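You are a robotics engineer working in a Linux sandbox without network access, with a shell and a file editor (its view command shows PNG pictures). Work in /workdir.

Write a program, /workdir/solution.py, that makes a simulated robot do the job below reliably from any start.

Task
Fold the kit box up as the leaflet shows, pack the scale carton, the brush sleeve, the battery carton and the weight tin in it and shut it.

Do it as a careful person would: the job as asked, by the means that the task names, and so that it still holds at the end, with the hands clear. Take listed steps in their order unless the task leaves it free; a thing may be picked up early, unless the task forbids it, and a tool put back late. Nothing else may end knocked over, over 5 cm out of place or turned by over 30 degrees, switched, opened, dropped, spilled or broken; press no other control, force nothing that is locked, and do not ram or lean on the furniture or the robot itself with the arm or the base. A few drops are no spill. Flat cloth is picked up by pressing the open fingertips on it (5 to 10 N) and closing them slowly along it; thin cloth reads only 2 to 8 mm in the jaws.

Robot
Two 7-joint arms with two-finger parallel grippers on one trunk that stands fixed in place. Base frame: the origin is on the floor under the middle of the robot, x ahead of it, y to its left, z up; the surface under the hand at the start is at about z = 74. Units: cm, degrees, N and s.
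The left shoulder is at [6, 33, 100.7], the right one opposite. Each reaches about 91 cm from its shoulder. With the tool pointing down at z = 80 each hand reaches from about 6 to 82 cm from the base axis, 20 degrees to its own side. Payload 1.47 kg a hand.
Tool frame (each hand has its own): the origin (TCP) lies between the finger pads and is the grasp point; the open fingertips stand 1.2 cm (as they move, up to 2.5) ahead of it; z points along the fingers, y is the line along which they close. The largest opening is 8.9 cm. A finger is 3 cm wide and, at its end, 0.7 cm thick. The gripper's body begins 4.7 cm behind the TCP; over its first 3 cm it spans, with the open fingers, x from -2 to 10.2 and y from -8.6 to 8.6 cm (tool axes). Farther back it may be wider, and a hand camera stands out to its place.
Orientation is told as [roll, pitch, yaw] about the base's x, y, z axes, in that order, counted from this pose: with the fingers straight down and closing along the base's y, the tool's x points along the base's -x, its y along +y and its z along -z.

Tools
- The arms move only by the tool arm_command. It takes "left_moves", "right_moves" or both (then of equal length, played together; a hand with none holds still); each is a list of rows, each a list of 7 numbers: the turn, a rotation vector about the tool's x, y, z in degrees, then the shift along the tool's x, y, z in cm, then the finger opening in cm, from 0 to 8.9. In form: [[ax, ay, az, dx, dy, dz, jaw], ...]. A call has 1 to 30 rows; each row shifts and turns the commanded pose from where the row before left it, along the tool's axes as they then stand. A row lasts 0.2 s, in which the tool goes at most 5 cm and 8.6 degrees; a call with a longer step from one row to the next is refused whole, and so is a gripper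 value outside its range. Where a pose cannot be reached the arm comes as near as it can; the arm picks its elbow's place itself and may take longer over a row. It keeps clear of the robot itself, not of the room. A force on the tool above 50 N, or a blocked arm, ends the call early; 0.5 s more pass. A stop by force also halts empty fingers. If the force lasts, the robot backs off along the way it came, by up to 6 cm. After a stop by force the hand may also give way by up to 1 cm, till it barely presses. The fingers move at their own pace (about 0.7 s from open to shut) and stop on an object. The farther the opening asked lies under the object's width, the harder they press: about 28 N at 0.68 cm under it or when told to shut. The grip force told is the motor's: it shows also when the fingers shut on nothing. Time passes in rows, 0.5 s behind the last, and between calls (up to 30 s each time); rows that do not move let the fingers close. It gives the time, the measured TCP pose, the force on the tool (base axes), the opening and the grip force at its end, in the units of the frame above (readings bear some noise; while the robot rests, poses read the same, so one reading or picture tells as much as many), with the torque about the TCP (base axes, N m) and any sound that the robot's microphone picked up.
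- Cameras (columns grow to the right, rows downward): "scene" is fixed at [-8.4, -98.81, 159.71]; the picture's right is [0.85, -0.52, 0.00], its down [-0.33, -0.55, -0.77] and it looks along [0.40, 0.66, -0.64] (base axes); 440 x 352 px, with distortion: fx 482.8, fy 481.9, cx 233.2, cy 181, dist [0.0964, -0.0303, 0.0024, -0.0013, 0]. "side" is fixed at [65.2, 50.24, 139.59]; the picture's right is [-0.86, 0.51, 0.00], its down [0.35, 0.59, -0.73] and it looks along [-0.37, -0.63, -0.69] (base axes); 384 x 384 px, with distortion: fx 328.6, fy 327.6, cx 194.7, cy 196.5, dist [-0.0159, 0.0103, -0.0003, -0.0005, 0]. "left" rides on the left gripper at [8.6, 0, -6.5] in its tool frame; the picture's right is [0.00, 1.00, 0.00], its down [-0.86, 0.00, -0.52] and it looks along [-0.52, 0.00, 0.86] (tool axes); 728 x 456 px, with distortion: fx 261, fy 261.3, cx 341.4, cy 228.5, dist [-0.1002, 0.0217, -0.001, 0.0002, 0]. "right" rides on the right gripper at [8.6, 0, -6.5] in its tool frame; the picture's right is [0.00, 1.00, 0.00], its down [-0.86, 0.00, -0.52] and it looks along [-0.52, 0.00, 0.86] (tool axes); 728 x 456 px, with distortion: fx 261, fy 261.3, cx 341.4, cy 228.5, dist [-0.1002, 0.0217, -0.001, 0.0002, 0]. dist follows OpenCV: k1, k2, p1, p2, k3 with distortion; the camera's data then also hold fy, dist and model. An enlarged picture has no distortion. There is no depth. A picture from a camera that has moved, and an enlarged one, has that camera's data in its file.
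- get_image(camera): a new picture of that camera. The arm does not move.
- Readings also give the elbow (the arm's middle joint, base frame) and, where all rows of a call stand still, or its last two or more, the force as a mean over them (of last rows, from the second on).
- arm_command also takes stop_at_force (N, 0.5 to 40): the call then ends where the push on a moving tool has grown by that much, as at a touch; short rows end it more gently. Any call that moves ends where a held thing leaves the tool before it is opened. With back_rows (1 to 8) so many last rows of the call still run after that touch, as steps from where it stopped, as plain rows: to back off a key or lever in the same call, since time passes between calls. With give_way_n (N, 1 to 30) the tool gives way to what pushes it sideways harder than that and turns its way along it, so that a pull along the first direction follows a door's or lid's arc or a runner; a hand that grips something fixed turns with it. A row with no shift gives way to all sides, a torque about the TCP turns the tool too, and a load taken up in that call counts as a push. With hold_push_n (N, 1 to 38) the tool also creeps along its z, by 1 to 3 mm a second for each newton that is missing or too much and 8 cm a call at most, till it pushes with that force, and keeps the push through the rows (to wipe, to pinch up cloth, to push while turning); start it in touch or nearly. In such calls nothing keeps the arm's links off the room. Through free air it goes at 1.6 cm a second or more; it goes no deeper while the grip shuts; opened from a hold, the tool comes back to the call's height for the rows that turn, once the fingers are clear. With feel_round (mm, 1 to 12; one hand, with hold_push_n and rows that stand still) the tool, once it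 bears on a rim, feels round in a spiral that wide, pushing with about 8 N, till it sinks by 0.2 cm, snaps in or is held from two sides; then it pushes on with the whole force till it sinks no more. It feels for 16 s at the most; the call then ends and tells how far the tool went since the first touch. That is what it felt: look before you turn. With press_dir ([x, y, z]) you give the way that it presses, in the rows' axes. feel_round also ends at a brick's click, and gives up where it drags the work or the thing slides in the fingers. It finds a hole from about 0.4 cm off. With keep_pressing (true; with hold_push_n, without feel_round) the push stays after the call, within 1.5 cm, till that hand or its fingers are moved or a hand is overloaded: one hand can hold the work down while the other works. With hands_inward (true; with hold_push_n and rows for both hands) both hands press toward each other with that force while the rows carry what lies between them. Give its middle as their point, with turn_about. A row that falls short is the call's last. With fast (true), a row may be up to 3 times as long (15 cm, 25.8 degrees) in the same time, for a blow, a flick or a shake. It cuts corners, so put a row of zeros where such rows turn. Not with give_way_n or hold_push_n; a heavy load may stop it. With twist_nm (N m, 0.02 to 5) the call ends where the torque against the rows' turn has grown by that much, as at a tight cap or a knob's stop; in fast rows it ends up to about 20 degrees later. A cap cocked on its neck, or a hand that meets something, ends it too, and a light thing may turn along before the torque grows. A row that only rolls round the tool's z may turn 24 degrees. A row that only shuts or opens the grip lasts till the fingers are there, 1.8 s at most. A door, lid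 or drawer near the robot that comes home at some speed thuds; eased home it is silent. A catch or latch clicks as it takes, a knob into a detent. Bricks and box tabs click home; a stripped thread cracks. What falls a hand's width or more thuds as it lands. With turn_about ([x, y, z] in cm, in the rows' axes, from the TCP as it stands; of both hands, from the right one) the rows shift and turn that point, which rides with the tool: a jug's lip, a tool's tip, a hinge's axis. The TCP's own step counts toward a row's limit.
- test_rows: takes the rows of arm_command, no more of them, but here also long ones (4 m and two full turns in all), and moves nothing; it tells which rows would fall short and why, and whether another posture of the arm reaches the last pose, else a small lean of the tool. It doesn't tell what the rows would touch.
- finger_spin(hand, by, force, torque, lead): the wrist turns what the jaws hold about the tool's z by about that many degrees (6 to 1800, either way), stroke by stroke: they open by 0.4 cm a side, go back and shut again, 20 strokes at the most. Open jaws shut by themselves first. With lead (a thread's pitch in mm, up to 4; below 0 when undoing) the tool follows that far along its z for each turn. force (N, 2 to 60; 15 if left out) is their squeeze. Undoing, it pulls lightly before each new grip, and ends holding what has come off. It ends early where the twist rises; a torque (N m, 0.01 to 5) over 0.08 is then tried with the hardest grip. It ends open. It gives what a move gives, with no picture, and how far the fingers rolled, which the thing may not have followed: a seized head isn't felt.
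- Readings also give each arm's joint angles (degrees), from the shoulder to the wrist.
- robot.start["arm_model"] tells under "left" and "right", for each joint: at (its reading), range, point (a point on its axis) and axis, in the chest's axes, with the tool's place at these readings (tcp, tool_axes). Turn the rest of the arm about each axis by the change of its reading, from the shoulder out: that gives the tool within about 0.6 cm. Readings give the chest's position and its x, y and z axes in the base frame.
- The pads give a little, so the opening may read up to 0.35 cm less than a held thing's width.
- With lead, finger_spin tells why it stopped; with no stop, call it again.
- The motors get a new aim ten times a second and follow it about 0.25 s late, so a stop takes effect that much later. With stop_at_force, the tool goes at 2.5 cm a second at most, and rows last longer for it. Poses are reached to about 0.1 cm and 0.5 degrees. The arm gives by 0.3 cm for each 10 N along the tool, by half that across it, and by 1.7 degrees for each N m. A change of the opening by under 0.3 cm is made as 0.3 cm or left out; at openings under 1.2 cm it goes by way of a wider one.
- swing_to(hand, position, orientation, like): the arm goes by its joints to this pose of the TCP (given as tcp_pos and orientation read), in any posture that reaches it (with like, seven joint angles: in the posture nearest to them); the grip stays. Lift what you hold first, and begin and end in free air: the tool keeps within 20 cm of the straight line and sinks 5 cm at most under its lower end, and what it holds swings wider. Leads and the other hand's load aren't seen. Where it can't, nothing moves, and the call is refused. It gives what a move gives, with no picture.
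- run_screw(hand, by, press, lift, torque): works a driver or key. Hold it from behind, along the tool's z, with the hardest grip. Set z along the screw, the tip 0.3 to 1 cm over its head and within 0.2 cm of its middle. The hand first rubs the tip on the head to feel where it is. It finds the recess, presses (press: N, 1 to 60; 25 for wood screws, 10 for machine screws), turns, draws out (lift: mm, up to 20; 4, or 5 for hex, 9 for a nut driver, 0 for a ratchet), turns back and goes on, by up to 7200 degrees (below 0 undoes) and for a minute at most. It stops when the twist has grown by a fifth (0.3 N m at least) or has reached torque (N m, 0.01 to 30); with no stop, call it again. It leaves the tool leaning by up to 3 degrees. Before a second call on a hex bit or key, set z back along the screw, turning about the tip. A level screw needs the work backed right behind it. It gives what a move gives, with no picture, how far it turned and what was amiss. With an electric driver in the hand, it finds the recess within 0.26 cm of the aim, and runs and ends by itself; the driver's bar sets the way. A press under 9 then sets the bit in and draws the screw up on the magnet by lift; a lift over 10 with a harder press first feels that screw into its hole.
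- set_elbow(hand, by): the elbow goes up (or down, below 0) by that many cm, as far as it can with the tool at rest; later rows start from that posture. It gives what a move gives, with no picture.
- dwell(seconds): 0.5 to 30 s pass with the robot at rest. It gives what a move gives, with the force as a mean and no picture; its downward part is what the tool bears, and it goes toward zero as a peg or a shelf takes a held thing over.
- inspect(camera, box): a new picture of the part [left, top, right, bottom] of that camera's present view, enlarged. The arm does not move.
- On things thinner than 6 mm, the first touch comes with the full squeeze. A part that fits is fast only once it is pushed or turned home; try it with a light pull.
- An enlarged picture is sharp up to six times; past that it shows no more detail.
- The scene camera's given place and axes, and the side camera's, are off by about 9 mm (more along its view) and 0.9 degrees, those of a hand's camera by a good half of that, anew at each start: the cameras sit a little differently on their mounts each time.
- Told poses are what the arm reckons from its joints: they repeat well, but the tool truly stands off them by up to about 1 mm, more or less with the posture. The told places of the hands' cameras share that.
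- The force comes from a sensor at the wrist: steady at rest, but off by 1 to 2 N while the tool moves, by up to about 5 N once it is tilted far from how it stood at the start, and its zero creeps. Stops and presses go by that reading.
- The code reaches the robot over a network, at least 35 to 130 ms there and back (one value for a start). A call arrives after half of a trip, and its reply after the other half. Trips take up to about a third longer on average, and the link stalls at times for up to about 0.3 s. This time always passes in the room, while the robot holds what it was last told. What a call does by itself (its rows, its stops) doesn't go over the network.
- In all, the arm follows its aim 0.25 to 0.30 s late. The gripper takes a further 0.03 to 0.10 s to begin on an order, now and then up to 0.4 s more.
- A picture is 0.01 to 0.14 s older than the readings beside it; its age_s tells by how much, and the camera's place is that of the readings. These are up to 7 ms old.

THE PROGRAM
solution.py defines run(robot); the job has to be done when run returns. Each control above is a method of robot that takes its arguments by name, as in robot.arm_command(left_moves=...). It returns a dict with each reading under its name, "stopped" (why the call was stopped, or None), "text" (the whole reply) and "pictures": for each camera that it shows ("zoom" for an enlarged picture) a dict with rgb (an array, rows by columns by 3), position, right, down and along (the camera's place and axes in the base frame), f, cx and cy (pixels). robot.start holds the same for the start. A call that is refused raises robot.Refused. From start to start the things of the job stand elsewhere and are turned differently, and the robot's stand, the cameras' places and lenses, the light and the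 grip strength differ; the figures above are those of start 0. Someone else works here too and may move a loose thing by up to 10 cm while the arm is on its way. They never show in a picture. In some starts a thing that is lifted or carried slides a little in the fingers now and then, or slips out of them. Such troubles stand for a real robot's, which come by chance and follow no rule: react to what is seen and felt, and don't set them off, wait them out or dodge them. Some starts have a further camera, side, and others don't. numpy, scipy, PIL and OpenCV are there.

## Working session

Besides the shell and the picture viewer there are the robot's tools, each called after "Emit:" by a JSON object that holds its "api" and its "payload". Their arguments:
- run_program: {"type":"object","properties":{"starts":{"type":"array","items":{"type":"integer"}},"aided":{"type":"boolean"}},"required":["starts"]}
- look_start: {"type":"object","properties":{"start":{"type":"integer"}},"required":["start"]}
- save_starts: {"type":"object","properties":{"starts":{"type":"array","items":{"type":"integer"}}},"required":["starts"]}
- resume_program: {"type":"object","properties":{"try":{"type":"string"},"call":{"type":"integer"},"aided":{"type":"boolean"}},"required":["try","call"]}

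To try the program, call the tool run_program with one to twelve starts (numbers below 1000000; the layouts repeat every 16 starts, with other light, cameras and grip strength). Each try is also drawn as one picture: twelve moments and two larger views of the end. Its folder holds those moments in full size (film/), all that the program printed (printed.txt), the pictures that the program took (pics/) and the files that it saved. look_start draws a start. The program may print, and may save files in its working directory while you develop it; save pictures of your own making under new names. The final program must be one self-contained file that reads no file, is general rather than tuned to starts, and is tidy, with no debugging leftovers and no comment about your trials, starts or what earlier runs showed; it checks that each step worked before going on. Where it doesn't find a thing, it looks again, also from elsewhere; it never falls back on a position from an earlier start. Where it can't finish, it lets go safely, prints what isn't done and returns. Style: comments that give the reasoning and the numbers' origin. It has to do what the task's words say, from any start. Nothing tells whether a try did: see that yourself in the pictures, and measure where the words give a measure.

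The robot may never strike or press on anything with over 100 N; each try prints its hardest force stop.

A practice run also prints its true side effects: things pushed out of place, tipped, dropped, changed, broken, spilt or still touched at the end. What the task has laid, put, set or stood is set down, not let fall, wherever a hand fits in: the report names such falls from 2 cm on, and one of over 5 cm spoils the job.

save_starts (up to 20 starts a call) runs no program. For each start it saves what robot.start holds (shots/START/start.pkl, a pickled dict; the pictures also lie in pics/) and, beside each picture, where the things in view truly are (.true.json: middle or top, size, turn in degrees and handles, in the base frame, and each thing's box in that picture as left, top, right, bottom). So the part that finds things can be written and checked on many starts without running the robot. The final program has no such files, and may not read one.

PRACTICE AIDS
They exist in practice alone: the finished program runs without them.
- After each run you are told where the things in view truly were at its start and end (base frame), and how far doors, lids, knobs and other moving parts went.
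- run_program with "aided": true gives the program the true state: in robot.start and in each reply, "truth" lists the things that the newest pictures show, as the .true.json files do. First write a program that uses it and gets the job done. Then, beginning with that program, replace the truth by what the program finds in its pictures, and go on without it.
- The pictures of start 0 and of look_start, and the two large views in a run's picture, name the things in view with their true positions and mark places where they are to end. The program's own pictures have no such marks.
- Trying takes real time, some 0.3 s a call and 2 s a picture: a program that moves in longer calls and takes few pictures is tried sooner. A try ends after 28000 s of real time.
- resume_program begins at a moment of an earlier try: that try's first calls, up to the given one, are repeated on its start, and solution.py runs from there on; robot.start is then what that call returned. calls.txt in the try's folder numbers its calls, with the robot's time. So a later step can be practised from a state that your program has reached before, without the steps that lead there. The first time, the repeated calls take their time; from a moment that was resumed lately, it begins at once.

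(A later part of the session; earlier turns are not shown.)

View /workdir/runs/094_start359/film.png

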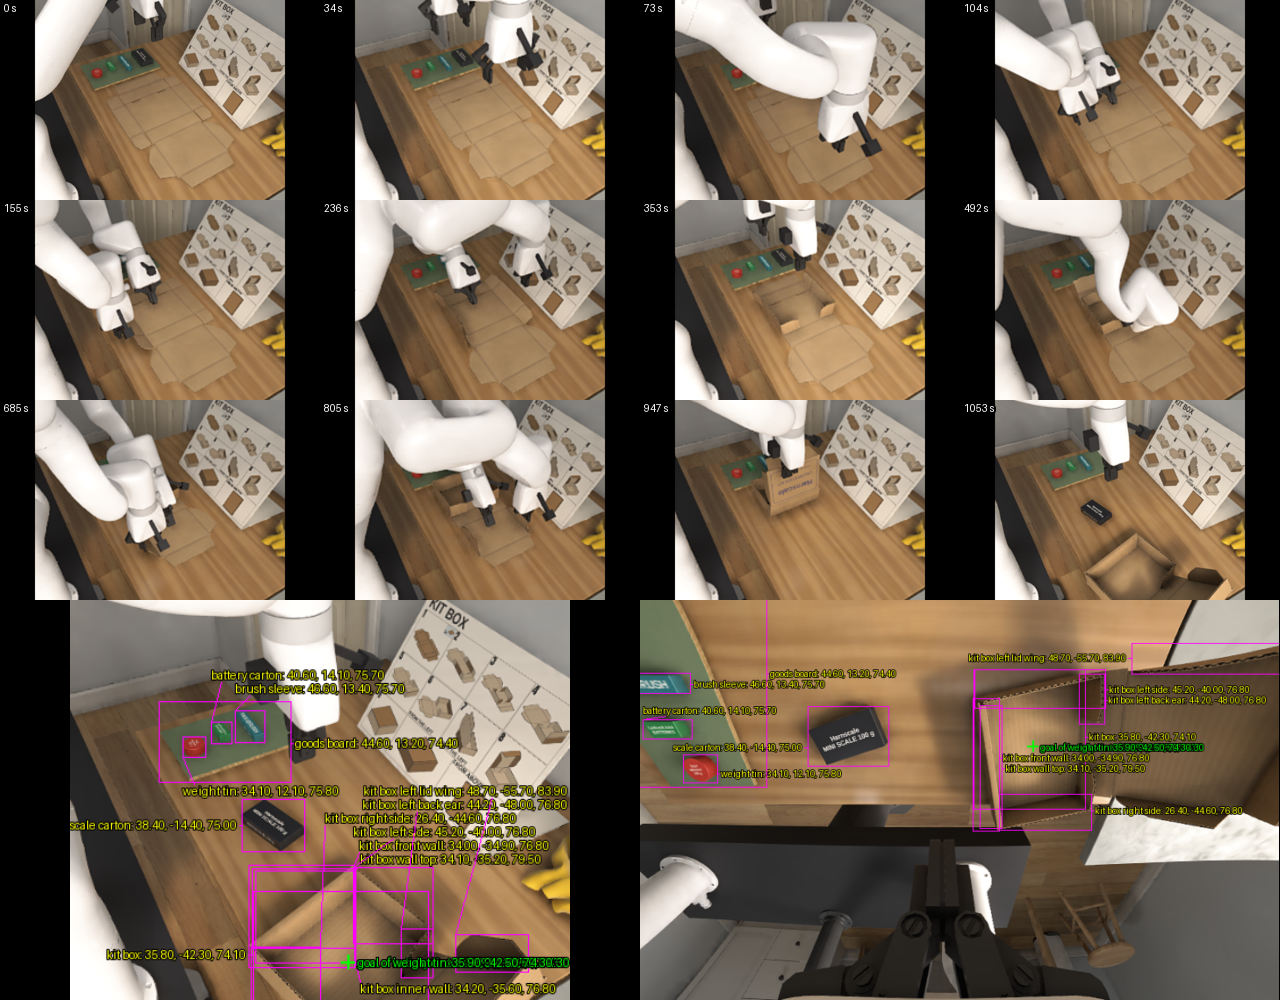

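```bash
cd /workdir; md5sum solution.py; wc -l src/*.py; ls runs | tail -15
```

```text
894bb9573ba1ffb7008a06ee3467c34f  solution.py
  102 src/a_geom.py
  207 src/b_robot.py
   74 src/c_box.py
  245 src/d1_view.py
  129 src/d2_things.py
  111 src/d3_eyes.py
  546 src/e_steps.py
  158 src/f_pack.py
 1572 total
090_start334
091_start328
092_start328
093_start344
093_start350
093_start360
093_start366
094_start341
094_start353
094_start354
094_start355
094_start356
094_start358
094_start359
094_start363
```

```bash
cd /workdir; cat src/a_geom.py src/b_robot.py src/c_box.py
```

```text
"""Fold the kit box, pack the four goods and shut it.

One hand pins the blank while the other lifts a panel by friction and pushes it well past square,
since card springs back. The hands' cameras find the box before each step and check it afterwards.

Units are cm, degrees and N. Most poses are given in the box's frame: its origin is on the table
under the middle of the box's floor, v points to the front wall (the robot's left once the blank
lies straight) and u to the far side wall (away from the robot).
"""
import re
from functools import partial

import cv2
import numpy as np
from scipy.ndimage import gaussian_filter1d
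from scipy.optimize import least_squares, minimize
from scipy.spatial import ConvexHull
from scipy.spatial.transform import Rotation
from scipy.special import expit, softmax

TABLE = 74.0    # the table top's height
CARD = 0.3      # the card's thickness
U, V, UP = np.eye(3)


class Failed(Exception):
    """A step did not work and cannot be put right."""


# ---------------------------------------------------------------------------------- geometry

def vec(*a):
    return np.array(a, float)


def norm(v):
    return np.linalg.norm(v, axis=-1)


def unit(v):
    return v / np.maximum(norm(v), 1e-9)[..., None]


def sin(a):
    return np.sin(np.radians(a))


def cos(a):
    return np.cos(np.radians(a))


def rot(axis, degrees):
    return Rotation.from_rotvec(unit(axis) * np.radians(degrees)).as_matrix()


def heading(v):
    return np.degrees(np.arctan2(v[1], v[0]))


def rising(e, angle):
    """The level direction e, raised by an angle."""
    return e * cos(angle) + UP * sin(angle)


def sweep(start, end, step):
    """Evenly spaced values from start to end, both included."""
    return np.linspace(start, end, int(np.ceil(abs(end - start) / step)) + 1)


def tool(camera, lean_to=U, lean=0.0):
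    """Tool axes: fingers down, camera on the given side, then the wrist leant toward lean_to."""
    return rot(np.cross(UP, lean_to), lean) @ np.stack([camera, np.cross(-UP, camera), -UP], 1)


def tip_ahead(jaw):
    """How far the fingertips stand ahead of the TCP. They swing on links 5.5 long, from 1.2 when
    open to 2.5 when shut."""
    return np.sqrt(5.5 ** 2 - (jaw / 2 - 0.9) ** 2) - 2.99


def tip_points(jaw, fingers=(-1, 1)):
    """Fingertips in tool axes: pads 3.2 x 0.6 with round corners, and a bar behind each."""
    z = tip_ahead(jaw)
    pads = [(s * (1.2 + 0.4 * sin(a)), f * (jaw / 2 + t), z - 0.4 + 0.4 * cos(a))
            for f in fingers for s in (-1, 1) for t in (0, 0.6) for a in (0, 22, 45, 68, 90)]
    return np.array(pads + [(s * 0.8, f * (jaw / 2 + 1.3), z - 0.8)
                            for f in fingers for s in (-1, 1)])


def foremost(points, direction, softness=0.12):
    """Where a set of points first meets a plane that it moves toward; smooth as it turns."""
    depth = points @ direction
    weight = np.exp((depth - depth.max()) / softness)
    middle = weight @ points / weight.sum()
    return middle + direction * (depth.max() - middle @ direction)


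def touching(point, normal, axes):
    """The pose in which the shut fingertips touch a surface at this point."""
    return point - foremost(tip_points(0) @ axes.T, -normal), axes, 0.0


# -------------------------------------------------------------------------------------- arms

class Link:
    """The robot, its latest readings and its two hands."""

    def __init__(self, robot):
        self.robot, self.reading, self.heard = robot, robot.start, ''
        self.left, self.right = Hand(self, 'left', 1), Hand(self, 'right', -1)

    def call(self, control, **arguments):
        try:
            reply = getattr(self.robot, control)(**arguments)
        except self.robot.Refused as error:
            raise Failed(f'the robot refuses a call: {error}') from error
        if 'left_tcp_pos' in reply:
            self.reading = reply
        self.heard += str(reply.get('heard') or '')
        return reply

    def dwell(self, seconds):
        self.call('dwell', seconds=seconds)

    def play(self, paths, step=4.0, may_stop=False, resumes=2, **options):
        """Take hands through their lists of (position, axes, opening); tell what stopped them.
        Rows stay under the robot's limits of 5 cm and 8.6 degrees, and go out 30 at a time."""
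        for hand in (self.left, self.right):
            if hand.pinning and hand not in paths and hand.force[2] < hand.pinning / 2:
                hand.pin(hand.pinning)      # an overload has ended its push
        poses = {hand: [(*hand.aim, hand.jaw)] for hand in paths}
        for goals in zip(*paths.values()):
            legs = [(poses[hand], *poses[hand][-1], *goal) for hand, goal in zip(paths, goals)]
            turns = [Rotation.from_matrix(r0.T @ r1).as_rotvec() for _, _, r0, _, _, r1, _ in legs]
            longest = max(norm(p1 - p0) for _, p0, _, _, p1, _, _ in legs)
            count = max(1, int(np.ceil(max(longest / step, np.degrees(norm(turns).max()) / 8) - 1e-6)))
            for (out, p0, r0, j0, p1, _, j1), turn in zip(legs, turns):
                out += [(p0 + (p1 - p0) * t, r0 @ Rotation.from_rotvec(turn * t).as_matrix(),
                         j0 if j1 is None else j1) for t in np.arange(1, count + 1) / count]
        done, total = 0, len(next(iter(poses.values()))) - 1
        while done < total:
            end = min(done + 30, total)
            moves = {hand.name + '_moves': [
                [*map(float, Rotation.from_matrix(r0.T @ r1).as_rotvec(degrees=True)),
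                 *map(float, r0.T @ (p1 - p0)), float(jaw)]
                for (p0, r0, _), (p1, r1, jaw) in zip(poses[hand][done:end], poses[hand][done + 1:])]
                for hand in paths}
            reply = self.call('arm_command', **moves, **options)
            stopped = reply['stopped']
            short = [key for key in reply if 'out of reach' in key]
            for hand in paths:
                hand.aim, hand.jaw = poses[hand][end][:2], poses[hand][end][2]
                if stopped or short or 'hold_push_n' in options:
                    hand.aim = hand.pose
            if short:
                raise Failed(short[0])
            if stopped:
                # Card that slips off the empty fingers reads as a lost load, and a jolt may overload
                # the hand that pins the box. Neither says that the way is blocked: go on.
                row = re.search(r'row (\d+)', stopped)
                jolt = not any(hand.name + ' hand' in stopped for hand in paths)
                if resumes and row and (jolt or 'left the tool' in stopped and not may_stop):
                    rest = {hand: poses[hand][done + int(row.group(1)):] for hand in paths}
                    return self.play(rest, step, may_stop, resumes - 1, **options)
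                if may_stop or 'stop_at_force' in options:
                    return stopped
                raise Failed(stopped)
            done = end
        return None


class Hand:
    def __init__(self, link, name, side):
        self.link, self.name, self.side = link, name, side
        self.shoulder = vec(6, 33 * side, 100.7)
        self.aim, self.jaw = self.pose, float(np.clip(self.width, 0, 8.9))
        self.mount = np.zeros(6)    # the camera's error: shift and turn in its own axes
        self.cast = np.zeros(3, np.float32)     # its colour cast, as logarithms
        self.pinning = 0    # the force with which it is to keep the box pinned

    @property
    def pose(self):
        reading = self.link.reading
        turn = Rotation.from_euler('xyz', reading[self.name + '_orientation'], degrees=True)
        return vec(*reading[self.name + '_tcp_pos']), turn.as_matrix() @ tool(-U)

    @property
    def force(self):
        return vec(*self.link.reading[self.name + '_force'])

    @property
    def width(self):
        return self.link.reading[self.name + '_grip_width']

    @property
    def holding(self):
        """The fingers go on to the opening asked unless something is between them."""
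        return self.width > self.jaw + 0.12

    @property
    def twisted(self):
        """From move to move the elbow drifts aside. Much beyond 60 degrees of twist the upper arm
        flips over, and so may the wrist; both then work close to a joint's end."""
        joints = self.link.reading[self.name + '_joint angles']
        return abs(joints[2]) > 60 or joints[5] < 0

    def follow(self, path, **options):
        return self.link.play({self: path}, **options)

    def move(self, position, axes=None, jaw=None, **options):
        return self.follow([(position, self.aim[1] if axes is None else axes, jaw)], **options)

    def shift(self, by, **options):
        return self.move(self.aim[0] + by, **options)

    def grip(self, jaw):
        self.move(self.aim[0], jaw=jaw, may_stop=True)

    def pinch_card(self):
        """Shut the fingers; tell whether they hold one layer of card."""
        self.grip(0.0)
        if CARD / 2 < self.width < 2 * CARD:
            return True
        self.grip(4.0)
        return False

    def pushing(self, force, direction=-UP):
        """The options for a call that keeps up a push along a direction of the base frame."""
        return dict(hold_push_n=force, press_dir=[float(x) for x in self.aim[1].T @ direction])

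    def press(self, force, rows, **options):
        """Press down where the hand stands."""
        return self.follow([(*self.aim, None)] * rows, **self.pushing(force), **options)

    def press_true(self, force, sideways=0, **options):
        """A leaning arm yields askew and drags what it presses. Give way to that, at about 20 N
        a cm, until only this sideways push is left."""
        position = self.aim[0] + (self.force * vec(1, 1, 0) + sideways) / 20
        self.follow([(position, self.aim[1], None)] * 4, **self.pushing(force), **options)

    def pin(self, force):
        """Press down, and keep pressing while the other hand works."""
        self.press(force, 10, keep_pressing=True)
        self.press_true(force, keep_pressing=True)
        self.pinning = force

    def come_off(self, by):
        """Leave a contact. A push leaves the robot's aim off the tool, so take it up anew."""
        self.pinning = 0
        self.shift(by, may_stop=True)
        self.aim = self.pose

    def withdraw(self):
        """Let go, back out of whatever the hand was doing, and up over everything on the table."""
        if self.holding:
            self.grip(min(self.width + 2, 8.9))
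        try:
            self.come_off(self.aim[1][:, 2] * -3)
            self.come_off(UP * max(TABLE + 22 - self.aim[0][2], 0))
        except Failed:
            self.home()

    def travel(self, position, axes, jaw=None):
        """A move through free air. The last joint ends where the camera points at the shoulder,
        so the hand rolls the other way round."""
        def split(p, r):
            axis = np.cross(-UP, r[:, 2])
            lean = unit(axis) * np.arctan2(norm(axis), -r[2, 2])
            stop = heading(self.shoulder - p) % 360
            return lean, stop + (heading(Rotation.from_rotvec(-lean).apply(r[:, 0])) - stop) % 360

        start = self.aim[0]
        (lean0, roll0), (lean1, roll1) = split(*self.aim), split(position, axes)
        turn = abs(roll1 - roll0) + np.degrees(norm(lean1 - lean0))
        path = [(start + (position - start) * t,
                 Rotation.from_rotvec(lean0 + (lean1 - lean0) * t).as_matrix()
                 @ tool(rot(UP, roll0 + (roll1 - roll0) * t) @ U), jaw)
                for t in sweep(0, 1, 1 / max(1, norm(position - start) / 3.5, turn / 7.9))[1:]]
        self.follow(path)
        self.aim = self.pose    # small errors add up from call to call: free air shows them
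        self.move(position, axes)

    def hover(self, position, axes):
        """Travel with the empty hand, and arrive in a posture from which to work."""
        try:
            self.travel(position, axes)
            if not self.twisted:
                return
        except Failed:
            pass    # a joint at its end
        self.home()
        self.travel(position, axes)

    def swing(self, position, axes, like):
        orientation = Rotation.from_matrix(axes @ tool(-U).T).as_euler('xyz', degrees=True)
        self.link.call('swing_to', hand=self.name, position=position.tolist(),
                       orientation=orientation.tolist(), like=like)
        self.aim = self.pose

    def home(self):
        """Take up the plain posture, elbow over the shoulder, from which all later moves start."""
        try:
            self.move(vec(40, self.aim[0][1] + 8 * self.side, 106), jaw=8.9)    # off the other arm
        except Failed:
            pass    # a joint at its end: the swing frees it
        # These joint angles lie far from the joints' ends and let the hand roll equally both ways.
        self.swing(vec(40, 33 * self.side, 104), tool(U), [0, -25, 0, 128, 0, 77, 0])


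# ----------------------------------------------------------------------------- the box's model

def mirrored(*half):
    return [*half, *[(-u, v) for u, v in reversed(half)]]


# Each panel of the flat blank, measured from pictures: what it hangs on, and its outline, whose
# last and first corner are the ends of its crease.
PANELS = {
    'floor': (None, mirrored((9.65, -7.65), (9.65, 7.65))),
    'front wall': ('floor', mirrored((9.75, 7.65), (9.75, 12.98))),
    'wall top': ('front wall', mirrored((9.6, 12.98), (9.6, 13.67))),
    'inner wall': ('wall top', mirrored((9.3, 13.67), (9.05, 18.87))),
    'back wall': ('floor', mirrored((9.75, -7.63), (9.75, -12.93))),
    'lid': ('back wall', mirrored((9.15, -12.93), (9.15, -27.2))),
    'flap': ('lid', mirrored((8.5, -27.2), (7.4, -31.7))),
}
SIDES = {'near': -1, 'far': 1}
for where, s in SIDES.items():
    PANELS[where + ' side'] = 'floor', [(s * 9.65, -7.33), (s * 15, -7.33), (s * 15, 7.33), (s * 9.65, 7.33)]
    PANELS[where + ' wing'] = 'lid', [(s * u, v) for u, v in (
        (9.15, -13.4), (11.3, -14.9), (12.75, -16.5), (13.5, -18.5), (13.5, -24.8), (9.15, -26.5))]
    for end, t in (('front', 1), ('back', -1)):
        PANELS[f'{where} {end} ear'] = where + ' side', [(s * u, t * v) for u, v in (
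            (9.9, 7.33), (9.9, 13.25), (13.85, 13.25), (14.85, 11.3), (14.85, 7.33))]


def crease_of(name):
    """A point of a panel's crease, the direction in which the panel leaves it, and its length."""
    outline = np.array([(*corner, CARD / 2) for corner in PANELS[name][1]])
    middle, along = (outline[0] + outline[-1]) / 2, unit(outline[0] - outline[-1])
    out = np.cross(along, UP)
    out *= np.sign(out @ (outline.mean(0) - middle))
    return middle, out, ((outline - middle) @ out).max()


CREASES = {name: crease_of(name) for name in PANELS if name != 'floor'}
HINGE, OUT, LENGTH = ({name: crease[k] for name, crease in CREASES.items()} for k in range(3))
FLOOR = vec(9.65, 7.65)     # half the floor's size along u and v


class Box:
    """Where the box stands (x, y, yaw) and how far each of its creases is folded."""

    def __init__(self, pose):
        self.pose = vec(*pose)
        self.angles = dict.fromkeys(CREASES, 0.0)

    @property
    def axes(self):
        return rot(UP, self.pose[2])

    def at(self, *point):
        point = point[0] if len(point) == 1 else vec(*point)
        return vec(*self.pose[:2], TABLE) + point @ self.axes.T

    def local(self, point):
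        return (point - self.at(0, 0, 0)) @ self.axes

    def put(self, position, axes, jaw=None):
        return self.at(position), self.axes @ axes, jaw

    def path(self, poses):
        return [self.put(*pose) for pose in poses]

    def folded(self, name, changed):
        """The turn and shift that take a panel from the flat blank to where it stands."""
        if name == 'floor':
            return np.eye(3), np.zeros(3)
        turn, shift = self.folded(PANELS[name][0], changed)
        own = rot(np.cross(OUT[name], UP), changed.get(name, self.angles[name]))
        return turn @ own, shift + turn @ (HINGE[name] - own @ HINGE[name])
```

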